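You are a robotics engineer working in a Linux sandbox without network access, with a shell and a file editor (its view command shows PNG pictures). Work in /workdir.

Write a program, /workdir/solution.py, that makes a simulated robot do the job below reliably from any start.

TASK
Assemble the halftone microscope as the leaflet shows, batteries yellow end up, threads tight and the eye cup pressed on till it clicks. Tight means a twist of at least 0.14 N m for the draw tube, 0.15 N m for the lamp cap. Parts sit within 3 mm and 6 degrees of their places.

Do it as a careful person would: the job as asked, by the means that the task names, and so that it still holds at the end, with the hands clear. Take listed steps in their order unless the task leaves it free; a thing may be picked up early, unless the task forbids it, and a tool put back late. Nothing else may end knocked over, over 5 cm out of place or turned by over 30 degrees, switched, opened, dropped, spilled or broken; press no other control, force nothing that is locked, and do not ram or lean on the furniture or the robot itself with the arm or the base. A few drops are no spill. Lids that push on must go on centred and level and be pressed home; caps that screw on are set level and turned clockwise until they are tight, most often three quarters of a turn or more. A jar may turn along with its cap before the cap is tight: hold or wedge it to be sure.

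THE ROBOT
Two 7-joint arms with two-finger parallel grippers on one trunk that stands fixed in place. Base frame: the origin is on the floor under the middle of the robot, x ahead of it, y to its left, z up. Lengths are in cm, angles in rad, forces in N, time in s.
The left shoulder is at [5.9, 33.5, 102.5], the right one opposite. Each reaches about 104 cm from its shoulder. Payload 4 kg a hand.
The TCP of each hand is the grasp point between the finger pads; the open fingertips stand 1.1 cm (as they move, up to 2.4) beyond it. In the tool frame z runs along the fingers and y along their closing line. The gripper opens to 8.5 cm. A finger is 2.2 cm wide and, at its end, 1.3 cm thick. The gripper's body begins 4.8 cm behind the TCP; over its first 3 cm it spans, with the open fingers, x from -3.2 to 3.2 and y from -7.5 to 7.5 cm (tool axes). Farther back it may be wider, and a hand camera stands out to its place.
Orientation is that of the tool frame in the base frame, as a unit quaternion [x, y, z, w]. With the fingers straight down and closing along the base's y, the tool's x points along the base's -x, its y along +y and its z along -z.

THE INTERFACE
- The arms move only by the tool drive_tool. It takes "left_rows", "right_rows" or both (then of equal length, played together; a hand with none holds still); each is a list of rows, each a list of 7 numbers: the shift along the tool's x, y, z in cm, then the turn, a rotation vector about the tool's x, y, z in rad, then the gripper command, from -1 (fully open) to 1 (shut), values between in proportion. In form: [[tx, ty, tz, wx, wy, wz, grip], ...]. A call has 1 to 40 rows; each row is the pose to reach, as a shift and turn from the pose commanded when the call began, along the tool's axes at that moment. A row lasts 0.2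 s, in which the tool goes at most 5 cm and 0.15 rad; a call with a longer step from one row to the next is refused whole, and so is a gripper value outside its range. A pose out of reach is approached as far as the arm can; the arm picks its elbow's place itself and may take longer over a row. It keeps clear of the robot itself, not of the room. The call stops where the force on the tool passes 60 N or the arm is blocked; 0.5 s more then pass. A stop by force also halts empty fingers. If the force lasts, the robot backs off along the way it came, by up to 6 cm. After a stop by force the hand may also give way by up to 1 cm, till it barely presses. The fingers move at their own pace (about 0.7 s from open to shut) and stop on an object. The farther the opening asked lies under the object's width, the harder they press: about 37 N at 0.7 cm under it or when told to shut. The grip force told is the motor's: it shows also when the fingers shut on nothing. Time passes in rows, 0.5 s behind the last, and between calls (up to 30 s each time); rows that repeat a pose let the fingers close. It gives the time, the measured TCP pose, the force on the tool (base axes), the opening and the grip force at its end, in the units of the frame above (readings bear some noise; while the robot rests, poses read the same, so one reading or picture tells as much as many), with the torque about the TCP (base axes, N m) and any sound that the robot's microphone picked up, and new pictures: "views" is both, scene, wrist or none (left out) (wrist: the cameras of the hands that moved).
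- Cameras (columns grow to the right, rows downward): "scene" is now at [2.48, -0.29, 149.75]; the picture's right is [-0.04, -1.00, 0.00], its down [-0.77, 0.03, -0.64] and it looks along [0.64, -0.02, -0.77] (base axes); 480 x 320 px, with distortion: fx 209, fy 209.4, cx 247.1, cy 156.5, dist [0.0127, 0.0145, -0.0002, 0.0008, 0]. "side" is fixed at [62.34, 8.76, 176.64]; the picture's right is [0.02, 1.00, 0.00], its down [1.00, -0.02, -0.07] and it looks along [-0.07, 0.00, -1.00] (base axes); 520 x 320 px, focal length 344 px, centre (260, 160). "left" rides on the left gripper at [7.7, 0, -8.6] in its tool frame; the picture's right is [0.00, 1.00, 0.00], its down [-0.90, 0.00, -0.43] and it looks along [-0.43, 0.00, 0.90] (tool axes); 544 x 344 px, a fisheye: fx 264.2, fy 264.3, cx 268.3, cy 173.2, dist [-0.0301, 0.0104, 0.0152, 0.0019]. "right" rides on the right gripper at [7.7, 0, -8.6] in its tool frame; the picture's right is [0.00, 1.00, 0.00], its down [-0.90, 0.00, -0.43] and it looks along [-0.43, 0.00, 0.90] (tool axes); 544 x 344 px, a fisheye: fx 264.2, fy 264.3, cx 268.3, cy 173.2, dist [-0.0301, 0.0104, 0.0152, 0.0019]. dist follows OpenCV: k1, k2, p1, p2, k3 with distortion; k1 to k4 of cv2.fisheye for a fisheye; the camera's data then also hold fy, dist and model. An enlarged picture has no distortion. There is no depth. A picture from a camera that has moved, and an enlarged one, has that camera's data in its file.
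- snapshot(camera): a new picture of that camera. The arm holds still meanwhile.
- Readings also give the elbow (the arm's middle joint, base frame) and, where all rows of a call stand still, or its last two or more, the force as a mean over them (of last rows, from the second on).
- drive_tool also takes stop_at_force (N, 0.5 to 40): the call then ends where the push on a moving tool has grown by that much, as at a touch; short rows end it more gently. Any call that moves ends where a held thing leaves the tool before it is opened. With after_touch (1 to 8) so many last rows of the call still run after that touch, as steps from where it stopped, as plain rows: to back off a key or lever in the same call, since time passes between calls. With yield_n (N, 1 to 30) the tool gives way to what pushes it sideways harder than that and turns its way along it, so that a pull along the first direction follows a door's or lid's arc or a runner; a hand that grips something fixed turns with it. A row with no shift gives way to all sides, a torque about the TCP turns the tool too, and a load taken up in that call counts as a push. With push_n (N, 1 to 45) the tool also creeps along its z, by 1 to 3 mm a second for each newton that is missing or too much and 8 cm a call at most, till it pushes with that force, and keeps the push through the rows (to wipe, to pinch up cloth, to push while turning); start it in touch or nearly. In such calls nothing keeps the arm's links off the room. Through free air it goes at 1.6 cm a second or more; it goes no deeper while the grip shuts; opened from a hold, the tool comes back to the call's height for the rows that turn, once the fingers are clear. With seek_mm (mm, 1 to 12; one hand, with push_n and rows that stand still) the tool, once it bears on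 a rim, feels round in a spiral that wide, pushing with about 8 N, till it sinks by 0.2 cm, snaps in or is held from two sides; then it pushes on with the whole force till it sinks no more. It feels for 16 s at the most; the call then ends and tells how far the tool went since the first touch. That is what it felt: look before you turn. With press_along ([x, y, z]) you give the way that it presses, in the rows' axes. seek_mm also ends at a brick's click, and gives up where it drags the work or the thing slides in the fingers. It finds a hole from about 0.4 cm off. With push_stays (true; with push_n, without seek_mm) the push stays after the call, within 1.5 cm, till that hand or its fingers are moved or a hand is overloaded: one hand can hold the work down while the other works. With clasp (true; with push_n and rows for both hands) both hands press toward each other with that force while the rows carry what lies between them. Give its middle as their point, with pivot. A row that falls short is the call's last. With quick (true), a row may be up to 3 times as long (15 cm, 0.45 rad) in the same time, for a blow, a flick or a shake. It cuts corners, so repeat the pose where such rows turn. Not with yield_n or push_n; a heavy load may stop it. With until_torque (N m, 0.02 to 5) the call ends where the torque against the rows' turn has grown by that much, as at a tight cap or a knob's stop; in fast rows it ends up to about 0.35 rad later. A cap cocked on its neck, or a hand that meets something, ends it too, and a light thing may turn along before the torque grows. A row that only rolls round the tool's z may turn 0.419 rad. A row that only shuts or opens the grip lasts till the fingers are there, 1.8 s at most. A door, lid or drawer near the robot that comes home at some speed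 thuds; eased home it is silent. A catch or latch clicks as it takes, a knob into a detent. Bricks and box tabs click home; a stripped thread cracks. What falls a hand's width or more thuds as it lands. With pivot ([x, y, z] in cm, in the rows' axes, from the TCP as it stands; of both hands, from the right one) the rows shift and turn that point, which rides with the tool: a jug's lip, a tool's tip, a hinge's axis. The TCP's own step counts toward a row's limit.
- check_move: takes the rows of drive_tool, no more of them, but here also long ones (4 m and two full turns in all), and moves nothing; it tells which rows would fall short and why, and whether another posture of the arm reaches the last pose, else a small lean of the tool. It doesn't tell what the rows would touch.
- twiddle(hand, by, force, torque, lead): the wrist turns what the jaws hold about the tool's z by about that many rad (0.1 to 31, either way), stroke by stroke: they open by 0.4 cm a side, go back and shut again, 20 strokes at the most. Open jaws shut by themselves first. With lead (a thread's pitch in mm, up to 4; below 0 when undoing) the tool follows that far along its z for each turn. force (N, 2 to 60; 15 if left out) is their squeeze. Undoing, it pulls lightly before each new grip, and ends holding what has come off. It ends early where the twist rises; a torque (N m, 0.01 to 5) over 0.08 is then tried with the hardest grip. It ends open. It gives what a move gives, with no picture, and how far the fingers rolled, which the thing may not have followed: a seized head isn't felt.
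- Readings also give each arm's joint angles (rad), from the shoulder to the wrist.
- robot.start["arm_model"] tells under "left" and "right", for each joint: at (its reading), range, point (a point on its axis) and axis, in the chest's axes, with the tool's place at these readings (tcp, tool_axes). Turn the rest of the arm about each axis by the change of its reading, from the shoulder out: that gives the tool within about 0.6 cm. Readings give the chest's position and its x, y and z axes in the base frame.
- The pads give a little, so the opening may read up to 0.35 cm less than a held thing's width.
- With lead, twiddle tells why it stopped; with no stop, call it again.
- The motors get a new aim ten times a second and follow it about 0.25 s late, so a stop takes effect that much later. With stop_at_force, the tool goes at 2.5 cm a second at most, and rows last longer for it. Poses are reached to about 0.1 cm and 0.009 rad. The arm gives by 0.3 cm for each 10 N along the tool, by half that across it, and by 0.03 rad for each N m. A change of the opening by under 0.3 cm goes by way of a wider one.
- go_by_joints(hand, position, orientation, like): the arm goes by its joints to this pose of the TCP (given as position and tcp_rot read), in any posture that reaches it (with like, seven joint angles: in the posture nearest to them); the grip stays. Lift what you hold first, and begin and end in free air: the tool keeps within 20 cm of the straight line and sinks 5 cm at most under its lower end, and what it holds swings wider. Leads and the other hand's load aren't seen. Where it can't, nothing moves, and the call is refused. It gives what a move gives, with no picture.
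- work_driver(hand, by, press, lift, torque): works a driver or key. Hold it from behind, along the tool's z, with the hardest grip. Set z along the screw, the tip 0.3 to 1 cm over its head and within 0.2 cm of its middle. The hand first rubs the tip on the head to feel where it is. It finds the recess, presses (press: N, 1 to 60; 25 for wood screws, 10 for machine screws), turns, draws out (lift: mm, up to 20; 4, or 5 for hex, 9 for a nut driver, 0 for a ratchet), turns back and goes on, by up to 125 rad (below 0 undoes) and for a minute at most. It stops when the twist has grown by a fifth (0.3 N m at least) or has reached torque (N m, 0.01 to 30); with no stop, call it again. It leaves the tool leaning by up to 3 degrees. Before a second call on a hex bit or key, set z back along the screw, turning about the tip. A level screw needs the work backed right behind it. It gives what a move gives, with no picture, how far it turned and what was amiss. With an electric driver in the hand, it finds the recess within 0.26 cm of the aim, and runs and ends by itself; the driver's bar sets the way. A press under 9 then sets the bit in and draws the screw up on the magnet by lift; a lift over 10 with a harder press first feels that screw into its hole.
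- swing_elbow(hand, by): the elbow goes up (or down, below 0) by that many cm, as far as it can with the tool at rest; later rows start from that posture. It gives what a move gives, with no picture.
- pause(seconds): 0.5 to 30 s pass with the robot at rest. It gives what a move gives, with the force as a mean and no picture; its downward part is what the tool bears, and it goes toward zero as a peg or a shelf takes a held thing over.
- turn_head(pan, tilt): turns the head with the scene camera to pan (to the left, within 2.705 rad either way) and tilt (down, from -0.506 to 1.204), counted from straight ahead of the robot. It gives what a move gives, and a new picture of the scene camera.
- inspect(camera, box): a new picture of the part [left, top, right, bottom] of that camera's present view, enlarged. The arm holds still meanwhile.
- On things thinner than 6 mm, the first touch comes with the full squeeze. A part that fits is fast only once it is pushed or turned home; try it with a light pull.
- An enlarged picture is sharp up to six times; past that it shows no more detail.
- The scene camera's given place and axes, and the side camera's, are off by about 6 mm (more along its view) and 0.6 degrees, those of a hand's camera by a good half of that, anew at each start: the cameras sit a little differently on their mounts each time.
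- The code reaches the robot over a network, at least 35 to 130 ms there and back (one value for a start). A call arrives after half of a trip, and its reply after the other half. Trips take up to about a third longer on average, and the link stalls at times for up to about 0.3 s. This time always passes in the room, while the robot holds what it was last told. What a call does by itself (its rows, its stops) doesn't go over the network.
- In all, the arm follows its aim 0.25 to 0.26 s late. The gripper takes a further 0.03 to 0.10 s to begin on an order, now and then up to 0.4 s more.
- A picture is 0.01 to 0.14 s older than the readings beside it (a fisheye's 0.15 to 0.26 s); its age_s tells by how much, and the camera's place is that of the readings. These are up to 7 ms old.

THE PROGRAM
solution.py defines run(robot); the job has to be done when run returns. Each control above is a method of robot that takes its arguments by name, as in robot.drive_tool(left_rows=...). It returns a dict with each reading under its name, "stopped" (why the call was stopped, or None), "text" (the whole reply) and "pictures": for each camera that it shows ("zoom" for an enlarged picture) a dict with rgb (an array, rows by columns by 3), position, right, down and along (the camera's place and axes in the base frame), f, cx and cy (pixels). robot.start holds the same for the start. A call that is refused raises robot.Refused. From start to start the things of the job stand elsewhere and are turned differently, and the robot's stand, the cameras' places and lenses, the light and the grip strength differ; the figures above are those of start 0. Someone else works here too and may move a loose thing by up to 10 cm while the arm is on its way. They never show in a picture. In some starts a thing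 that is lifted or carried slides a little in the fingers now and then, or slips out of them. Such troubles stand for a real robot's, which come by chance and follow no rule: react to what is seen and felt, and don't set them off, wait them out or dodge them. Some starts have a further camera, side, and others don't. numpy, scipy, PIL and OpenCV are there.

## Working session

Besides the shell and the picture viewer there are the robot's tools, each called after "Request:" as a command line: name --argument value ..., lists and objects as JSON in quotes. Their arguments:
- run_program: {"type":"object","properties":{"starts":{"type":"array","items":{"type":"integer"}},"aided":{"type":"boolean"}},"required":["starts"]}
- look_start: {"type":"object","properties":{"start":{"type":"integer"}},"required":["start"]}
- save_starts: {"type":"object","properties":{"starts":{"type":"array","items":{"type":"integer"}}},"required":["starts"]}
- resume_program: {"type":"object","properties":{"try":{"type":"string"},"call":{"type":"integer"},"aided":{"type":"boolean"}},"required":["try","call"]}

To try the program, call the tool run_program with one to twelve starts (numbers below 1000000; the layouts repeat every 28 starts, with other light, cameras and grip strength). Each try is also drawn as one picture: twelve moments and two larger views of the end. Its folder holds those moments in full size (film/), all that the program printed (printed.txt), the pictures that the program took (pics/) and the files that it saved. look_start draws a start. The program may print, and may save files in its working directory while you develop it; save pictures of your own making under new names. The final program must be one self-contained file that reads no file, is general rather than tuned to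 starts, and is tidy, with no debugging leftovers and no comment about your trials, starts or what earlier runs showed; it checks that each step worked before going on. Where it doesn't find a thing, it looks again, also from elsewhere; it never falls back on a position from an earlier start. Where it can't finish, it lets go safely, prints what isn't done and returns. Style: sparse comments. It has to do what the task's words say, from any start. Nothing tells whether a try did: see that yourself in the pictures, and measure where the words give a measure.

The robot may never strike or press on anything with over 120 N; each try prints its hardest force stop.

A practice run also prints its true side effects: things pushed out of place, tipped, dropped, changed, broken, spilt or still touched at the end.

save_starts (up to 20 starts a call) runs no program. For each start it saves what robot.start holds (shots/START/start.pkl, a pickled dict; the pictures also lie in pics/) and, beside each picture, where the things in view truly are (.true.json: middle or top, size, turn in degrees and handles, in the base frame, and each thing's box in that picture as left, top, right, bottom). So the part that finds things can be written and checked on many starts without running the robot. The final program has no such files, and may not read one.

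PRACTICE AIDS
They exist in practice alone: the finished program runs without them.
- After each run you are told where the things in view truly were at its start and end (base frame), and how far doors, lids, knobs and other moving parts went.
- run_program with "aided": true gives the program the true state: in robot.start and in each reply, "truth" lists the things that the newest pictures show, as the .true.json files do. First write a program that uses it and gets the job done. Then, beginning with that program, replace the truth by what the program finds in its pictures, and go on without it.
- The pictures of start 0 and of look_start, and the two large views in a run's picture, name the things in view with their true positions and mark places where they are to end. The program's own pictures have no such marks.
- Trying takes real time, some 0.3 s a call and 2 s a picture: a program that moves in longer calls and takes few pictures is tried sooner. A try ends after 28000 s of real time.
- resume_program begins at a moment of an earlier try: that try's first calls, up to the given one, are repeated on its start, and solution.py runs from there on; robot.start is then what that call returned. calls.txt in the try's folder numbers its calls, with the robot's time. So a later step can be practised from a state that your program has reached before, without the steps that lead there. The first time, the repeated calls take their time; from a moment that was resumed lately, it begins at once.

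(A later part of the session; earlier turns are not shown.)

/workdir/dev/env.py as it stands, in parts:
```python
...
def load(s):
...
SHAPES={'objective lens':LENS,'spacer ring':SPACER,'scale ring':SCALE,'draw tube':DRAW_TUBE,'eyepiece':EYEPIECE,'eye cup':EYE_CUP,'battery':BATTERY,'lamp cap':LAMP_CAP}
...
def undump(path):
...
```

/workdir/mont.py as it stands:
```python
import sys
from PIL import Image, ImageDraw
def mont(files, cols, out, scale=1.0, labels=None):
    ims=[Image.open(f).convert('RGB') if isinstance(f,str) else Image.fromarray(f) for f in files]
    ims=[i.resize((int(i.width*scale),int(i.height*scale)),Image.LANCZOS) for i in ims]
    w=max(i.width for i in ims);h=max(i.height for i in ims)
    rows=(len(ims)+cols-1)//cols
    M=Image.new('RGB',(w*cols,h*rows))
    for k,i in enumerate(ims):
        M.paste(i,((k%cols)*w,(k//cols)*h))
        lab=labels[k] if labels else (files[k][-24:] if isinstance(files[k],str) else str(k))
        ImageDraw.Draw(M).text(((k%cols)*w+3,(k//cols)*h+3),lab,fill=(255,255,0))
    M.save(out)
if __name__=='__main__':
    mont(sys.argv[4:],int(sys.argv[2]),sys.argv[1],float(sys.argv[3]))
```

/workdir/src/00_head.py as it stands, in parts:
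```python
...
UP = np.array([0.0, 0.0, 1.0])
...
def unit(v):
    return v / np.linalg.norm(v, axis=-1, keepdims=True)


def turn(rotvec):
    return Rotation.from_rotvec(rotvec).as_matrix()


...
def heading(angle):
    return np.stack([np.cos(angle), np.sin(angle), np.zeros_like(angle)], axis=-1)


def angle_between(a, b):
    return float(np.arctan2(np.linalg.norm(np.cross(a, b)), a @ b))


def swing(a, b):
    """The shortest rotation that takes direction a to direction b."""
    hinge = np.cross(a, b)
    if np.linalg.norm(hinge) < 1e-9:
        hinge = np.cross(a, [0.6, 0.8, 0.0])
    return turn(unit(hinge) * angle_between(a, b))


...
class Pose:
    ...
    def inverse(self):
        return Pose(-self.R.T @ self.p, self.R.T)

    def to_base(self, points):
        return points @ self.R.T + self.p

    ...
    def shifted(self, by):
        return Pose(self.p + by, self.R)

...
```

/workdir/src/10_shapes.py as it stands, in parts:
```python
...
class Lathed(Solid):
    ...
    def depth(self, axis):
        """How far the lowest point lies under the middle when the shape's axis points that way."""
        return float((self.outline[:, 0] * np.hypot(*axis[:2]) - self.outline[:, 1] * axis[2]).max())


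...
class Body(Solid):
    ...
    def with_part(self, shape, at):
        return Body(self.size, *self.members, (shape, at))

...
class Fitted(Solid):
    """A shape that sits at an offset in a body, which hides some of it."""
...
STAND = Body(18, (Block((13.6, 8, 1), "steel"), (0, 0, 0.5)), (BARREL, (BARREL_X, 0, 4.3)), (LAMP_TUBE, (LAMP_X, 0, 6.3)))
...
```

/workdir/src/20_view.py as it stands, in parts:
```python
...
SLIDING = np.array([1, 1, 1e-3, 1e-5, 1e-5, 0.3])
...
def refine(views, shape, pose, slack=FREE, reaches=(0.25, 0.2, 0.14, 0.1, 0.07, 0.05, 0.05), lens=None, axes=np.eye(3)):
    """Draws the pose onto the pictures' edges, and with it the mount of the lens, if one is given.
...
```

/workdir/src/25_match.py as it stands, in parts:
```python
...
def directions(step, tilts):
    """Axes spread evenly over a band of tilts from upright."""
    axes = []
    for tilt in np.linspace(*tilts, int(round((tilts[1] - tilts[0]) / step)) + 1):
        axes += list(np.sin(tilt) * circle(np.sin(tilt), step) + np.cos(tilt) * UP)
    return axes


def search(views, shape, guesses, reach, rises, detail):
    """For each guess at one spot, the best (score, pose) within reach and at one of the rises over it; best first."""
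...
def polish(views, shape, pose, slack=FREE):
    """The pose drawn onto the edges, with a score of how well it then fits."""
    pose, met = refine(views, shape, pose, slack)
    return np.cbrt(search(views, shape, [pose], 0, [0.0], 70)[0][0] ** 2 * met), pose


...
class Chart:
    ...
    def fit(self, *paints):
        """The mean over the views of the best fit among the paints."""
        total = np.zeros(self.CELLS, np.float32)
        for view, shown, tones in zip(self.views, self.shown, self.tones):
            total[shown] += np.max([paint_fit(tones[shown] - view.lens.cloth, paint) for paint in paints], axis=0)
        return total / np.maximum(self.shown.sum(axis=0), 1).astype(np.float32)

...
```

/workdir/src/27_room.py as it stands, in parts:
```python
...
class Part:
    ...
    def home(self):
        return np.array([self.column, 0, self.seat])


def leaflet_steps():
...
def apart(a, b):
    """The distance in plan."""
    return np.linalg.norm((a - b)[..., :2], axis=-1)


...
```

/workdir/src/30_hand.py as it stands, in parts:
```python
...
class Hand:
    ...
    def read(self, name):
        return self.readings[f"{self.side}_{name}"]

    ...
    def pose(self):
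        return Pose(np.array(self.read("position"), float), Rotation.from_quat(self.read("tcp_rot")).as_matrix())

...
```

```bash
cd /workdir && cat > dev/c1.py <<'EOF'
exec(open('/workdir/dev/env.py').read())
def shp(n): return SHAPES['battery' if 'battery' in n else n]
def in_hand(view, shape, pose):
    tool = view.tool
    down = unit(tool.R.T @ -UP * [1, 0, 1]); axes = tool.R @ np.c_[np.cross([0, 1, 0], down), [0, 1, 0], down]
    slid = max((refine([view], shape, pose.shifted(s * axes[:, 2]), np.array([1e-3, 1e-3, 1, 1e-4, 1e-4, 1e-4]), axes=axes)
                for s in (0, 0.3, 0.6, 0.9, 1.2)), key=lambda f: f[1])
    free = refine([view], shape, slid[0], np.array([1, 1e-3, 1, 1e-4, 0.3, 1e-4]), axes=axes)
    return slid, free
for s in (0,1,8):
    for e in undump('/workdir/runs/020_start%d/views.pkl'%s):
        if e['tag']!='hold': continue
        v=e['views'][0]; sh=shp(e['part']); held=Pose(*e['held']); out=[]
        for dx,dz,a in ((0,0,0),(0,0.7,0),(0.3,0,0),(0,0.2,0.12),(0.4,0.3,-0.25)):
            pr=Pose(held.p-[dx,0,dz],turn([0,a,0])@held.R)
            (p1,m1),(p2,m2)=in_hand(v,sh,v.tool*pr)
            q1,q2=(v.tool.inverse()*p for p in (p1,p2))
            out.append('%5.2f m%.2f|%5.2f %5.2f %.2f m%.2f'%((q1.p-held.p)[2],m1,*(q2.p-held.p)[[0,2]],angle_between(q2.axis,held.axis),m2))
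        print(s,e['part'][:7].ljust(7),'  #'.join(out))
EOF
OMP_NUM_THREADS=1 python dev/c1.py
```

```text
0 objecti -0.02 m0.80|-0.04  0.04 0.00 m0.81  #-0.03 m0.79|-0.04  0.04 0.00 m0.81  # 0.36 m0.56|-0.05  0.05 0.00 m0.81  #-0.03 m0.54|-0.04  0.04 0.00 m0.81  # 0.18 m0.45|-0.05  0.05 0.00 m0.81
0 spacer   0.10 m0.54| 0.04  0.01 0.02 m0.59  # 0.10 m0.54| 0.04  0.01 0.02 m0.59  # 0.41 m0.40| 0.02  0.06 0.02 m0.59  # 0.03 m0.40| 0.05  0.00 0.02 m0.59  # 0.49 m0.35|-0.01  0.09 0.03 m0.58
0 spacer   0.04 m0.72| 0.03  0.01 0.00 m0.73  # 0.05 m0.72| 0.03  0.01 0.00 m0.73  # 0.61 m0.44| 0.02  0.01 0.00 m0.73  # 0.04 m0.52| 0.03  0.01 0.00 m0.73  # 0.49 m0.40| 0.02  0.01 0.00 m0.73
0 scale r  0.04 m0.83| 0.00  0.04 0.00 m0.83  # 0.05 m0.83| 0.00  0.04 0.00 m0.83  # 0.42 m0.53|-0.00  0.05 0.00 m0.83  # 0.03 m0.56| 0.00  0.04 0.00 m0.83  # 0.49 m0.44|-0.00  0.05 0.00 m0.83
0 draw tu  0.00 m0.63| 0.02 -0.02 0.00 m0.63  #-0.41 m0.46| 0.01 -0.02 0.03 m0.55  # 0.34 m0.40| 0.02 -0.02 0.00 m0.63  #-0.09 m0.44| 0.01 -0.03 0.06 m0.55  # 0.18 m0.32| 0.02 -0.02 0.00 m0.63
0 draw tu  0.00 m0.65| 0.08 -0.07 0.01 m0.70  # 0.00 m0.65| 0.08 -0.07 0.01 m0.70  # 0.67 m0.40|-0.15  0.50 0.00 m0.46  # 0.10 m0.49| 0.04  0.02 0.07 m0.56  #-0.00 m0.38|-0.52  0.11 0.25 m0.39
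0 eyepiec  0.01 m0.72| 0.00  0.01 0.00 m0.72  # 0.01 m0.72| 0.00  0.01 0.00 m0.72  # 0.31 m0.44|-0.01  0.02 0.00 m0.72  # 0.13 m0.45| 0.00  0.01 0.00 m0.72  # 0.15 m0.36|-0.33  0.30 0.05 m0.52
0 eyepiec  0.03 m0.81| 0.01  0.01 0.00 m0.81  # 0.03 m0.81| 0.01  0.01 0.00 m0.81  # 0.33 m0.40| 0.01  0.01 0.00 m0.81  # 0.12 m0.48| 0.01  0.01 0.00 m0.81  # 0.16 m0.37|-0.36  0.33 0.06 m0.51
0 eye cup  0.09 m0.62| 0.07  0.01 0.00 m0.71  # 0.10 m0.61| 0.07  0.01 0.00 m0.71  # 0.39 m0.41| 0.08 -0.03 0.05 m0.53  # 0.01 m0.43| 0.08 -0.04 0.06 m0.52  # 0.58 m0.37| 0.07  0.02 0.01 m0.71
0 first b  0.00 m0.77|-0.04  0.06 0.00 m0.77  #-0.00 m0.77|-0.04  0.06 0.00 m0.77  # 0.39 m0.57|-0.05  0.07 0.00 m0.77  # 0.27 m0.58|-0.04  0.06 0.00 m0.77  #-0.14 m0.45|-0.04  0.05 0.00 m0.77
0 first b  0.04 m0.68| 0.04 -0.02 0.00 m0.68  # 0.05 m0.68| 0.04 -0.02 0.00 m0.68  # 0.38 m0.55| 0.04 -0.01 0.00 m0.68  # 0.29 m0.52| 0.04 -0.02 0.00 m0.68  #-0.12 m0.47| 0.04 -0.02 0.00 m0.68
0 second  -0.02 m0.68|-0.02 -0.00 0.00 m0.68  #-0.14 m0.66|-0.02 -0.01 0.00 m0.68  # 0.32 m0.58|-0.03  0.01 0.00 m0.68  # 0.13 m0.51|-0.02 -0.00 0.00 m0.68  #-0.10 m0.52|-0.02 -0.01 0.00 m0.68
0 second   0.04 m0.70| 0.04 -0.02 0.00 m0.70  # 0.04 m0.70| 0.04 -0.02 0.00 m0.70  # 0.40 m0.54| 0.03 -0.01 0.00 m0.70  # 0.31 m0.54| 0.04 -0.01 0.00 m0.70  #-0.13 m0.45| 0.04 -0.02 0.00 m0.70
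0 lamp ca  0.01 m0.76|-0.02  0.04 0.01 m0.77  # 0.01 m0.76|-0.02  0.04 0.01 m0.77  # 0.34 m0.40|-0.03  0.04 0.01 m0.77  #-0.02 m0.55|-0.06  0.06 0.10 m0.59  # 0.42 m0.47|-0.41  0.47 0.18 m0.47
1 objecti  0.07 m0.80|-0.06  0.06 0.01 m0.81  #-0.83 m0.29|-0.01 -0.74 0.15 m0.32  # 0.01 m0.32|-0.67  0.74 0.18 m0.51  #-0.33 m0.43|-0.06  0.05 0.01 m0.81  #-0.44 m0.30|-0.37 -0.26 0.36 m0.36
1 objecti  0.05 m0.69| 0.01  0.04 0.01 m0.69  # 0.05 m0.69| 0.00  0.05 0.01 m0.69  # 0.43 m0.51|-0.01  0.07 0.00 m0.69  # 0.02 m0.51| 0.01  0.03 0.01 m0.69  # 0.25 m0.41|-0.01  0.07 0.00 m0.69
1 spacer  -0.02 m0.63| 0.06 -0.11 0.00 m0.64  #-0.02 m0.63| 0.06 -0.11 0.00 m0.64  # 0.57 m0.44| 0.04 -0.08 0.00 m0.64  #-0.04 m0.49| 0.07 -0.11 0.00 m0.64  # 0.45 m0.37| 0.04 -0.07 0.00 m0.64
1 scale r -0.00 m0.83|-0.01  0.01 0.01 m0.84  #-0.14 m0.74|-0.01  0.01 0.01 m0.83  # 0.38 m0.56|-0.01  0.01 0.01 m0.84  #-0.06 m0.57|-0.00  0.01 0.01 m0.84  # 0.39 m0.38|-0.01  0.01 0.01 m0.83
1 scale r -0.04 m0.71|-0.03  0.02 0.01 m0.73  #-0.03 m0.72|-0.03  0.02 0.01 m0.73  # 0.37 m0.58|-0.05  0.05 0.01 m0.73  #-0.05 m0.56|-0.02  0.01 0.01 m0.73  # 0.42 m0.43|-0.07  0.08 0.01 m0.73
1 draw tu  0.09 m0.53| 0.15 -0.09 0.00 m0.63  # 0.10 m0.53| 0.15 -0.09 0.00 m0.62  # 0.60 m0.42|-0.01  0.29 0.03 m0.55  # 0.20 m0.45| 0.07  0.07 0.06 m0.53  # 0.07 m0.38|-0.38  0.06 0.24 m0.40
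1 eyepiec -0.18 m0.60|-0.12  0.04 0.00 m0.70  # 0.00 m0.70|-0.12  0.04 0.00 m0.70  # 0.30 m0.45|-0.13  0.05 0.00 m0.70  # 0.10 m0.45|-0.12  0.05 0.00 m0.70  # 1.17 m0.32|-0.58  0.93 0.29 m0.36
1 eyepiec  0.03 m0.68| 0.00  0.04 0.00 m0.68  # 0.03 m0.68| 0.00  0.04 0.00 m0.68  # 0.36 m0.41|-0.00  0.04 0.00 m0.68  # 0.17 m0.44|-0.00  0.04 0.00 m0.68  # 0.16 m0.34|-0.00  0.04 0.00 m0.68
1 eye cup -0.04 m0.66|-0.05  0.02 0.00 m0.68  #-0.04 m0.66|-0.05  0.02 0.00 m0.68  # 0.50 m0.41|-0.05  0.03 0.00 m0.68  #-0.09 m0.41|-0.02 -0.03 0.06 m0.50  # 0.45 m0.34|-0.05  0.03 0.00 m0.68
1 eye cup  0.04 m0.65|-0.00  0.04 0.01 m0.65  # 0.04 m0.65|-0.00  0.04 0.00 m0.66  # 0.60 m0.43|-0.01  0.05 0.01 m0.65  #-0.04 m0.41| 0.03 -0.03 0.07 m0.49  # 0.52 m0.38|-0.01  0.06 0.01 m0.65
1 first b -0.04 m0.66|-0.01 -0.03 0.00 m0.66  #-0.05 m0.66|-0.01 -0.02 0.00 m0.66  # 0.40 m0.55|-0.02 -0.00 0.00 m0.65  # 0.24 m0.51|-0.02 -0.01 0.00 m0.65  #-0.22 m0.39|-0.01 -0.02 0.00 m0.66
1 first b  0.08 m0.71| 0.00  0.08 0.00 m0.71  # 0.08 m0.71| 0.00  0.08 0.00 m0.71  # 0.47 m0.55|-0.01  0.10 0.01 m0.71  # 0.34 m0.57|-0.01  0.10 0.01 m0.71  #-0.09 m0.42| 0.01  0.07 0.00 m0.71
1 second   0.02 m0.71| 0.02 -0.01 0.00 m0.71  # 0.02 m0.71| 0.02 -0.01 0.00 m0.71  # 0.42 m0.55| 0.02 -0.00 0.00 m0.71  # 0.28 m0.55| 0.01  0.00 0.00 m0.71  #-0.16 m0.41| 0.03 -0.02 0.00 m0.71
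1 lamp ca -0.06 m0.58|-0.07  0.05 0.00 m0.63  # 0.14 m0.60|-0.07  0.06 0.00 m0.63  # 0.68 m0.38|-0.08  0.07 0.00 m0.64  # 0.02 m0.43|-0.07  0.05 0.00 m0.63  # 0.41 m0.34|-0.08  0.06 0.00 m0.63
1 lamp ca -0.01 m0.68|-0.07  0.09 0.00 m0.72  #-0.01 m0.68|-0.07  0.08 0.00 m0.72  # 0.35 m0.50|-0.08  0.09 0.00 m0.72  #-0.03 m0.53|-0.08  0.06 0.10 m0.56  # 0.43 m0.45|-0.44  0.48 0.20 m0.48
8 objecti  0.09 m0.82| 0.03  0.05 0.01 m0.83  # 0.09 m0.82| 0.03  0.05 0.01 m0.83  # 0.46 m0.47| 0.02  0.06 0.01 m0.83  # 0.07 m0.57| 0.03  0.05 0.01 m0.83  # 0.53 m0.42| 0.02  0.06 0.00 m0.83
8 spacer   0.05 m0.73| 0.01  0.03 0.00 m0.73  # 0.04 m0.73| 0.01  0.03 0.00 m0.73  # 0.40 m0.46| 0.01  0.04 0.00 m0.73  # 0.04 m0.55| 0.01  0.03 0.00 m0.73  # 0.50 m0.41| 0.00  0.04 0.00 m0.73
8 scale r  0.01 m0.82|-0.03  0.05 0.01 m0.83  # 0.01 m0.82|-0.03  0.05 0.01 m0.83  # 0.41 m0.54|-0.03  0.06 0.01 m0.83  # 0.00 m0.59|-0.03  0.05 0.01 m0.83  # 0.45 m0.45|-0.03  0.06 0.00 m0.83
8 draw tu -0.02 m0.62| 0.10 -0.11 0.01 m0.71  #-0.02 m0.62| 0.10 -0.11 0.01 m0.71  # 0.67 m0.43|-0.17  0.53 0.01 m0.45  # 0.09 m0.50| 0.06 -0.01 0.07 m0.57  #-0.02 m0.38|-0.57  0.17 0.24 m0.41
8 draw tu  0.39 m0.65| 0.09  0.29 0.00 m0.71  # 0.39 m0.65| 0.09  0.29 0.00 m0.71  # 1.10 m0.42|-0.18  0.97 0.00 m0.45  # 0.50 m0.48| 0.05  0.39 0.06 m0.57  # 0.37 m0.40|-0.48  0.47 0.24 m0.40
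8 eyepiec  0.02 m0.64|-0.01  0.07 0.00 m0.67  #-0.46 m0.45|-0.01  0.07 0.00 m0.67  # 0.15 m0.65|-0.01  0.07 0.00 m0.67  #-0.07 m0.45|-0.01  0.08 0.00 m0.67  #-0.14 m0.33|-0.01  0.07 0.01 m0.67
8 eyepiec -0.02 m0.78|-0.03  0.03 0.00 m0.79  #-0.02 m0.78|-0.03  0.02 0.00 m0.79  # 0.32 m0.39|-0.03  0.03 0.00 m0.79  # 0.10 m0.51|-0.03  0.03 0.00 m0.79  # 0.11 m0.35|-0.58  0.50 0.09 m0.53
8 eye cup  0.00 m0.75|-0.01  0.02 0.00 m0.75  # 0.00 m0.75|-0.01  0.02 0.00 m0.75  # 0.56 m0.45|-0.02  0.03 0.00 m0.75  #-0.05 m0.47| 0.00 -0.03 0.06 m0.57  # 0.47 m0.41|-0.02  0.03 0.00 m0.75
8 first b  0.22 m0.80| 0.01  0.19 0.01 m0.80  # 0.21 m0.80| 0.01  0.20 0.01 m0.81  # 0.67 m0.66|-0.07  0.35 0.00 m0.81  # 0.52 m0.64| 0.00  0.20 0.00 m0.81  # 0.03 m0.44| 0.01  0.19 0.01 m0.81
8 second  -0.03 m0.79| 0.02 -0.07 0.00 m0.79  #-0.04 m0.79| 0.03 -0.07 0.00 m0.79  # 0.38 m0.64|-0.05  0.07 0.01 m0.80  # 0.25 m0.65|-0.05  0.07 0.01 m0.80  #-0.24 m0.46| 0.03 -0.08 0.00 m0.79
8 lamp ca  0.05 m0.74|-0.05  0.12 0.00 m0.77  # 0.05 m0.74|-0.05  0.12 0.00 m0.77  # 0.40 m0.46|-0.05  0.12 0.00 m0.77  # 0.03 m0.57|-0.09  0.14 0.10 m0.60  # 0.47 m0.46|-0.36  0.48 0.15 m0.50
```

```bash
cd /workdir && cat > dev/c2.py <<'EOF'
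exec(open('/workdir/dev/env.py').read())
steps=leaflet_steps()
def body(n):
    b=STAND
    for p in steps[:n]: b=b.with_part(p.shape,p.home)
    return b
def seat(views,part,b,stand):
    f=Fitted(part.shape,b,part.home); home=stand*Pose(part.home)
    res=[]
    for rise in (0,0.3,0.6):
        pose,met=refine(views,f,home.shifted(rise*UP),np.array([1,1,1,0.3,0.3,1e-4]))
        sc=search(views,f,[pose],0,[0.0],70)[0][0]
        res.append((met,sc,pose))
    met,sc,pose=max(res,key=lambda r:r[0])
    return 'met %.2f sc %.2f d %s tilt %.2f'%(met,sc,pose.p-home.p,angle_between(pose.axis,UP))
def loose(views,part,stand):
    top=stand.to_base(np.array([part.column,0,part.mouth]))
    g=[Pose(top+part.shape.depth(a)*UP,swing(UP,a)) for a in directions(0.15,(0,0.6))]
    hits=search(views,part.shape,g,1.0,np.arange(-1.0,0.3,0.1),48)[:4]
    sc,pose=max((polish(views,part.shape,p) for _,p in hits),key=lambda h:h[0])
    return 'loose %.2f d %s tilt %.2f'%(sc,pose.p-stand.to_base(part.home),angle_between(pose.axis,UP))
for s in (0,1,8):
    E=[e for e in undump('/workdir/runs/020_start%d/views.pkl'%s) if e['tag']=='seat']
    for e in E:
        n=e['n']; st=Pose(*e['stand']); t=time.time()
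        full=body(n+1) if n!=6 else body(n)
        st2,m=refine(e['views'],body(n+1),st,SLIDING)
        print(s,e['part'][:7].ljust(7),'stand',(st2.p-st.p)[:2],'%.2f'%m,seat(e['views'],steps[n],body(n),st2),'|',loose(e['views'],steps[n],st2),'| next:',seat(e['views'],steps[n+1],body(n+1),st2)[:17] if n not in(5,8) else '')
EOF
OMP_NUM_THREADS=1 python dev/c2.py
```

```text
0 objecti stand [-0.012  0.021] 0.65 met 0.86 sc 0.68 d [ 0.018  0.025 -0.073] tilt 0.01 | loose 0.31 d [-0.116  0.067  3.33 ] tilt 0.17 | next: met 0.49 sc 0.16 
0 spacer  stand [0.011 0.011] 0.67 met 0.79 sc 0.52 d [ 0.01  -0.017 -0.037] tilt 0.00 | loose 0.46 d [-0.079  0.102  1.841] tilt 0.16 | next: met 0.50 sc 0.17 
0 scale r stand [-0.01  -0.006] 0.55 met 0.67 sc 0.74 d [-0.026 -0.043 -0.004] tilt 0.01 | loose 0.53 d [-0.055 -0.004  0.012] tilt 0.01 | next: met 0.13 sc 0.06 
0 draw tu stand [ 0.016 -0.024] 0.44 met 0.62 sc 0.62 d [-0.019  0.018  0.086] tilt 0.00 | loose 0.61 d [-0.036  0.041  0.088] tilt 0.01 | next: met 0.18 sc 0.04 
0 eyepiec stand [-0.017 -0.037] 0.57 met 0.77 sc 0.71 d [ 0.007 -0.009 -0.043] tilt 0.00 | loose 0.29 d [-0.813  0.177  0.651] tilt 0.06 | next: met 0.07 sc 0.01 
0 eye cup stand [-0.054 -0.017] 0.59 met 0.73 sc 0.75 d [-0.003 -0.01  -0.024] tilt 0.00 | loose 0.74 d [-0.002 -0.009 -0.023] tilt 0.00 | next: 
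0 first b stand [-0.015 -0.04 ] 0.56 met 0.63 sc 0.25 d [0.095 0.096 0.25 ] tilt 0.04 | loose 0.28 d [0.193 0.52  9.712] tilt 0.33 | next: met 0.32 sc 0.39 
0 second  stand [-0.012 -0.034] 0.60 met 0.71 sc 0.40 d [-0.034  0.015  0.063] tilt 0.01 | loose 0.21 d [-0.322  0.919  3.591] tilt 0.61 | next: met 0.14 sc 0.06 
0 lamp ca stand [ 0.001 -0.016] 0.50 met 0.66 sc 0.66 d [ 0.037 -0.029  0.028] tilt 0.01 | loose 0.66 d [ 0.038 -0.031  0.026] tilt 0.01 | next: 
1 objecti stand [0.007 0.008] 0.64 met 0.74 sc 0.64 d [0.007 0.046 0.101] tilt 0.04 | loose 0.35 d [0.005 0.022 3.353] tilt 0.18 | next: met 0.53 sc 0.29 
1 spacer  stand [ 0.008 -0.024] 0.58 met 0.48 sc 0.72 d [-0.001 -0.025  0.88 ] tilt 0.04 | loose 0.67 d [-0.167 -0.069  1.586] tilt 0.13 | next: met 0.60 sc 0.22 
1 scale r stand [-0.026 -0.004] 0.51 met 0.48 sc 0.57 d [-0.116  0.111  0.733] tilt 0.08 | loose 0.70 d [-0.075  0.054  0.709] tilt 0.39 | next: met 0.14 sc 0.06 
1 draw tu stand [ 0.019 -0.036] 0.55 met 0.60 sc 0.58 d [-0.019  0.025  0.052] tilt 0.00 | loose 0.58 d [-0.037  0.029  0.049] tilt 0.01 | next: met 0.17 sc 0.06 
1 eyepiec stand [0.091 0.025] 0.50 met 0.78 sc 0.75 d [ 0.024 -0.001 -0.073] tilt 0.01 | loose 0.32 d [-0.848  0.103  0.653] tilt 0.07 | next: met 0.07 sc 0.01 
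1 eye cup stand [0.104 0.007] 0.54 met 0.65 sc 0.75 d [ 0.017  0.002 -0.047] tilt 0.00 | loose 0.71 d [ 0.017  0.002 -0.048] tilt 0.00 | next: 
1 first b stand [0.026 0.001] 0.50 met 0.50 sc 0.49 d [0.068 0.166 0.522] tilt 0.06 | loose 0.34 d [0.255 0.3   9.014] tilt 0.30 | next: met 0.33 sc 0.31 
1 second  stand [ 0.04  -0.017] 0.57 met 0.70 sc 0.42 d [ 0.01  -0.019  0.009] tilt 0.01 | loose 0.25 d [-0.378  0.859  3.548] tilt 0.62 | next: met 0.20 sc 0.11 
1 lamp ca stand [0.008 0.019] 0.50 met 0.65 sc 0.60 d [-0.006  0.003  0.045] tilt 0.00 | loose 0.62 d [-0.007  0.004  0.046] tilt 0.00 | next: 
8 objecti stand [-0.002 -0.026] 0.58 met 0.25 sc 0.12 d [-0.011  0.017 -0.181] tilt 0.03 | loose 0.62 d [ 0.01  -0.062  3.484] tilt 0.30 | next: met 0.34 sc 0.12 
8 spacer  stand [-0.001 -0.025] 0.74 met 0.80 sc 0.57 d [0.01  0.003 0.022] tilt 0.01 | loose 0.49 d [0.02  0.074 1.695] tilt 0.14 | next: met 0.52 sc 0.19 
8 scale r stand [0.013 0.002] 0.67 met 0.83 sc 0.71 d [ 0.026  0.01  -0.022] tilt 0.01 | loose 0.52 d [ 0.014 -0.001 -0.01 ] tilt 0.01 | next: met 0.14 sc 0.05 
8 draw tu stand [ 0.081 -0.138] 0.56 met 0.62 sc 0.59 d [-0.018  0.032  0.025] tilt 0.01 | loose 0.60 d [0.01  0.032 0.023] tilt 0.01 | next: met 0.15 sc 0.08 
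8 eyepiec stand [ 0.076 -0.139] 0.57 met 0.76 sc 0.67 d [ 0.007 -0.018 -0.064] tilt 0.00 | loose 0.30 d [-0.811  0.276  0.658] tilt 0.07 | next: met 0.07 sc 0.01 
8 eye cup stand [ 0.064 -0.085] 0.34 met 0.35 sc 0.50 d [-0.099  0.116  0.295] tilt 0.02 | loose 0.74 d [-0.197  0.281  0.273] tilt 0.35 | next: 
8 first b stand [ 0.068 -0.131] 0.55 met 0.55 sc 0.32 d [ 0.122  0.059 -0.055] tilt 0.07 | loose 0.28 d [0.304 0.212 9.209] tilt 0.18 | next: met 0.35 sc 0.27 
8 second  stand [ 0.08  -0.128] 0.62 met 0.80 sc 0.49 d [0.021 0.008 0.001] tilt 0.01 | loose 0.27 d [0.308 1.104 3.832] tilt 0.63 | next: met 0.18 sc 0.08 
8 lamp ca stand [ 0.022 -0.092] 0.56 met 0.70 sc 0.55 d [-0.004 -0.003  0.011] tilt 0.01 | loose 0.59 d [-0.004 -0.003  0.011] tilt 0.01 | next: 
```

```bash
cd /workdir && grep -n "seat\|pushed" runs/020_start1/printed.txt | cut -c1-150 | head -12; python - <<'EOF'
import pickle
d=pickle.load(open('/workdir/shots/0/start.pkl','rb'))
print([k for k in d.keys()]); print(d['text'][:1500] if 'text' in d else '')
EOF
```

```text
13: 242    pushed [ 0.03 -0.02 -0.7 ] F [-2.6, -1.5, 2.7]
14: 251   seat err [0.07 0.02 0.02] tilt 0/0
20: 289    pushed [ 0.06  0.03 -0.19] F [-2.1, -1.9, 4.1]
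21: 298   seat err [ 0.07  0.02 -1.28] tilt 8/0
30: 378    pushed [-0.02 -0.09 -0.16] F [-0.5, 0.9, 2.8]
31: 388   seat err [ 0.17  0.02 -0.68] tilt 22/0
37: 425    pushed [ 0.04 -0.06 -0.18] F [-1.2, -1.0, 3.1]
46: 576   seat err [0.07 0.02 0.02] tilt 0/0
56: 672    pushed [ 0.   -0.   -1.95] F [-0.3, -2.2, 1.9]
57: 682   seat err [0.07 0.02 0.12] tilt 0/0
67: 760    pushed [ 0.03 -0.04 -0.86] F [-2.6, -1.2, 11.4]
68: 771   seat err [0.07 0.02 0.02] tilt 0/0
['stopped', 'text', 'time_s', 'left_position', 'left_tcp_rot', 'left_ft_force', 'left_torque', 'left_width', 'left_finger_force', 'left_joint angles', 'left_elbow', 'right_position', 'right_tcp_rot', 'right_ft_force', 'right_torque', 'right_width', 'right_finger_force', 'right_joint angles', 'right_elbow', 'chest position', 'chest axes', 'head pan, tilt', 'pictures', 'arm_model']
time_s: 0.0
left_position: [50.05, 21.11, 103.89]
left_tcp_rot: [0.0, 1.0, 0.0, 0.0]
left_ft_force: [0.6, -0.7, 0.5]
left_torque: [0.0, 0.01, 0.03]
left_width: 8.53
left_finger_force: 0.0
left_joint angles: [-0.271, 0.496, -0.864, 1.408, 0.375, 1.407, 2.548]
left_elbow: [24.59, 39.04, 139.5]
right_position: [42.4, -17.78, 109.01]
right_tcp_rot: [0.0, 1.0, 0.001, 0.001]
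right_ft_force: [0.3, -0.3, 0.0]
right_torque: [0.0, -0.01, 0.0]
right_width: 8.51
right_finger_force: 0.0
right_joint angles: [-0.311, 0.33, -0.986, 1.471, 0.276, 1.485, 2.47]
right_elbow: [18.3, -37.77, 142.49]
chest position: [-0.0, 0.02, 102.47]
chest axes: [[1.0, 0.0, 0.0], [0.0, 1.0, 0.0], [0.0, 0.0, 1.0]]
head pan, tilt: [-0.037, 0.873]
```

```bash
cd /workdir && cat > dev/c3.py <<'EOF'
exec(open('/workdir/dev/env.py').read())
steps=leaflet_steps()
def body(n):
    b=STAND
    for p in steps[:n]: b=b.with_part(p.shape,p.home)
    return b
rng=np.random.default_rng(0)
for s in (0,1,8):
    for e in undump('/workdir/runs/020_start%d/views.pkl'%s):
        if e['tag'] not in('stand','seat') or e['n'] not in (0,3,5,8): continue
        n=e['n']+(e['tag']=='seat'); st=Pose(*e['stand']); b=body(n)
        p0,m0=refine(e['views'],b,st,SLIDING); out=[]
        for d in (0.25,0.4,0.6,1,2,5):
            pr=Pose(p0.p+d*heading(np.array(rng.uniform(0,6.28))),turn(UP*rng.normal()*0.03)@p0.R)
            p,m=refine(e['views'],b,pr,SLIDING); out.append('%.2f/%.2f'%(m,apart(p.p,p0.p)))
        pw,mw=refine(e['views'],body(max(n-1,0)),st,SLIDING)
        print(s,e['tag'],n,'%.2f'%m0,' '.join(out),' w/o last %.2f/%.2f'%(mw,apart(pw.p,p0.p)))
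EOF
OMP_NUM_THREADS=1 python dev/c3.py
```

```text
0 stand 0 0.42 0.29/0.11 0.29/0.27 0.13/0.53 0.14/0.96 0.08/2.01 0.06/5.08  w/o last 0.42/0.00
0 seat 1 0.65 0.47/0.11 0.36/0.25 0.27/0.51 0.14/0.92 0.04/1.96 0.03/5.04  w/o last 0.65/0.01
0 stand 3 0.40 0.30/0.11 0.21/0.36 0.15/0.58 0.11/0.96 0.08/2.11 0.10/4.92  w/o last 0.38/0.00
0 seat 4 0.44 0.40/0.05 0.28/0.24 0.15/0.44 0.08/1.04 0.05/2.08 0.08/4.96  w/o last 0.23/0.03
0 stand 5 0.35 0.33/0.06 0.21/0.25 0.16/0.56 0.13/0.89 0.07/1.98 0.06/5.00  w/o last 0.26/0.02
0 seat 6 0.59 0.59/0.00 0.23/0.27 0.21/0.45 0.12/0.99 0.05/1.94 0.04/4.90  w/o last 0.43/0.03
0 stand 8 0.55 0.25/0.25 0.26/0.29 0.13/0.63 0.15/1.02 0.08/1.92 0.06/5.00  w/o last 0.55/0.00
0 seat 9 0.50 0.50/0.00 0.44/0.23 0.12/0.56 0.12/0.90 0.05/2.07 0.05/5.07  w/o last 0.30/0.03
1 stand 0 0.54 0.46/0.04 0.26/0.21 0.18/0.46 0.10/1.00 0.08/2.04 0.02/5.06  w/o last 0.54/0.00
1 seat 1 0.64 0.40/0.15 0.34/0.26 0.26/0.54 0.17/0.93 0.06/1.99 0.03/4.94  w/o last 0.64/0.01
1 stand 3 0.45 0.25/0.22 0.23/0.28 0.22/0.46 0.13/1.00 0.08/1.96 0.03/4.91  w/o last 0.45/0.00
1 seat 4 0.55 0.54/0.00 0.31/0.21 0.22/0.43 0.11/0.84 0.06/1.98 0.06/5.04  w/o last 0.28/0.01
1 stand 5 0.47 0.35/0.06 0.29/0.16 0.19/0.54 0.10/0.79 0.04/2.02 0.02/5.06  w/o last 0.41/0.00
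1 seat 6 0.54 0.54/0.00 0.21/0.26 0.14/0.47 0.11/1.07 0.08/1.98 0.07/4.98  w/o last 0.41/0.02
1 stand 8 0.41 0.32/0.16 0.24/0.28 0.16/0.52 0.13/1.05 0.06/2.04 0.08/4.91  w/o last 0.39/0.00
1 seat 9 0.50 0.50/0.00 0.38/0.05 0.16/0.62 0.10/0.71 0.05/2.02 0.03/4.93  w/o last 0.30/0.01
8 stand 0 0.64 0.25/0.21 0.30/0.26 0.23/0.41 0.13/0.85 0.05/1.93 0.04/4.93  w/o last 0.64/0.00
8 seat 1 0.58 0.33/0.18 0.36/0.30 0.22/0.58 0.15/0.91 0.07/2.04 0.05/5.11  w/o last 0.68/0.00
8 stand 3 0.52 0.44/0.07 0.23/0.28 0.21/0.43 0.09/0.91 0.10/2.00 0.06/4.92  w/o last 0.52/0.00
8 seat 4 0.56 0.52/0.03 0.35/0.16 0.22/0.40 0.09/0.87 0.10/1.99 0.05/5.10  w/o last 0.24/0.11
8 stand 5 0.58 0.41/0.06 0.33/0.36 0.21/0.30 0.12/0.85 0.06/2.10 0.03/4.98  w/o last 0.49/0.00
8 seat 6 0.34 0.39/0.05 0.22/0.35 0.17/0.52 0.17/0.68 0.05/2.04 0.04/5.09  w/o last 0.48/0.06
8 stand 8 0.41 0.33/0.11 0.21/0.29 0.20/0.54 0.08/1.04 0.09/2.08 0.09/5.05  w/o last 0.40/0.00
8 seat 9 0.56 0.56/0.00 0.56/0.00 0.25/0.29 0.15/0.91 0.05/2.06 0.07/4.96  w/o last 0.33/0.00
```

```bash
cd /workdir && cat > dev/c3.py <<'EOF'
exec(open('/workdir/dev/env.py').read())
steps=leaflet_steps()
def body(n):
    b=STAND
    for p in steps[:n]: b=b.with_part(p.shape,p.home)
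    return b
def track(views,b,st):
    guesses = [Pose(st.p, turn(yaw * UP) @ st.R) for yaw in np.arange(-0.09, 0.1, 0.03)]
    starts = st, search(views, b, guesses, 2.0, [0.0], 200)[0][1]
    return max((refine(views, b, pose, SLIDING) for pose in starts), key=lambda fit: fit[1])
rng=np.random.default_rng(0)
for s in (0,1,8):
    for e in undump('/workdir/runs/020_start%d/views.pkl'%s):
        if e['tag'] not in('stand','seat') or e['n'] not in (0,3,5,8): continue
        n=e['n']+(e['tag']=='seat'); st=Pose(*e['stand']); b=body(n); t=time.time()
        p0,m0=track(e['views'],b,st); out=[]; t=time.time()-t
        for d in (0.25,0.4,0.6,1,3,7):
            pr=Pose(p0.p+d*heading(np.array(rng.uniform(0,6.28))),turn(UP*rng.normal()*0.03)@p0.R)
            p,m=track(e['views'],b,pr); c=np.array([steps[e['n']].column,0,0]); out.append('%.2f/%.2f'%(m,apart(p.to_base(c),p0.to_base(c))))
        print(s,e['tag'],n,'%.2f'%m0,' '.join(out),'%.1f s'%t)
EOF
OMP_NUM_THREADS=1 python dev/c3.py
```

```text
Still running in the background as job /tmp/bash_jobs.1000/2a6a3d407b1a (pid 4436).
```

```bash
sleep 120; cat /tmp/bash_jobs.1000/2a6a3d407b1a/stdout; cat /tmp/bash_jobs.1000/2a6a3d407b1a/rc
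```

```text
0 stand 0 0.42 0.34/0.15 0.43/0.00 0.43/0.00 0.22/0.26 0.13/1.66 0.08/9.13 1.1 s
0 seat 1 0.65 0.65/0.00 0.65/0.00 0.65/0.00 0.49/0.10 0.24/0.88 0.03/5.29 1.8 s
0 stand 3 0.40 0.40/0.00 0.31/0.12 0.40/0.00 0.29/0.19 0.28/0.00 0.19/6.02 1.7 s
0 seat 4 0.44 0.44/0.00 0.44/0.00 0.45/0.01 0.45/0.01 0.25/0.27 0.06/5.71 4.8 s
0 stand 5 0.35 0.35/0.00 0.35/0.00 0.24/0.15 0.25/0.16 0.13/1.23 0.08/5.65 2.5 s
0 seat 6 0.59 0.59/0.00 0.59/0.00 0.59/0.00 0.40/0.08 0.59/0.00 0.05/5.11 7.8 s
0 stand 8 0.55 0.34/0.17 0.28/0.26 0.29/0.17 0.24/0.36 0.08/2.17 0.14/7.39 4.3 s
0 seat 9 0.50 0.50/0.00 0.46/0.06 0.44/0.07 0.49/0.06 0.07/4.48 0.05/6.30 11.7 s
1 stand 0 0.54 0.54/0.00 0.46/0.00 0.43/0.01 0.24/0.27 0.12/4.17 0.07/5.88 0.8 s
1 seat 1 0.64 0.64/0.00 0.64/0.00 0.64/0.00 0.64/0.00 0.34/0.31 0.03/7.10 2.0 s
1 stand 3 0.45 0.45/0.00 0.35/0.02 0.45/0.00 0.23/0.26 0.36/0.02 0.06/6.79 1.6 s
1 seat 4 0.55 0.55/0.00 0.55/0.00 0.55/0.00 0.52/0.00 0.16/0.72 0.07/6.35 3.9 s
1 stand 5 0.47 0.47/0.00 0.47/0.00 0.33/0.10 0.24/0.16 0.12/0.37 0.08/6.10 2.2 s
1 seat 6 0.55 0.55/0.00 0.55/0.00 0.55/0.00 0.55/0.00 0.12/0.95 0.07/5.49 6.5 s
1 stand 8 0.41 0.41/0.00 0.33/0.10 0.34/0.09 0.26/0.15 0.17/0.53 0.08/5.32 5.2 s
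1 seat 9 0.50 0.50/0.00 0.50/0.00 0.50/0.00 0.50/0.00 0.13/1.00 0.06/4.58 11.4 s
8 stand 0 0.64 0.64/0.00 0.64/0.00 0.32/0.11 0.27/0.25 0.20/0.39 0.02/8.09 0.6 s
8 seat 1 0.58 0.58/0.00 0.58/0.00 0.46/0.08 0.40/0.12 0.24/0.79 0.06/7.33 1.3 s
8 stand 3 0.52 0.52/0.00 0.52/0.00 0.22/0.24 0.24/0.47 0.34/0.00 0.08/5.10 1.4 s
8 seat 4 0.56 0.56/0.00 0.56/0.00 0.56/0.00 0.53/0.01 0.18/0.51 0.13/7.01 3.9 s
8 stand 5 0.58 0.58/0.00 0.58/0.00 0.58/0.00 0.19/0.41 0.08/1.34 0.05/4.81 2.4 s
8 seat 6 0.41 0.41/0.00 0.41/0.00 0.36/0.08 0.34/0.15 0.11/1.31 0.05/6.38 6.6 s
8 stand 8 0.42 0.42/0.00 0.41/0.03 0.35/0.13 0.19/0.39 0.21/0.75 0.11/7.01 5.1 s
8 seat 9 0.56 0.56/0.00 0.56/0.00 0.56/0.00 0.56/0.00 0.40/0.08 0.07/5.41 9.9 s
0
```

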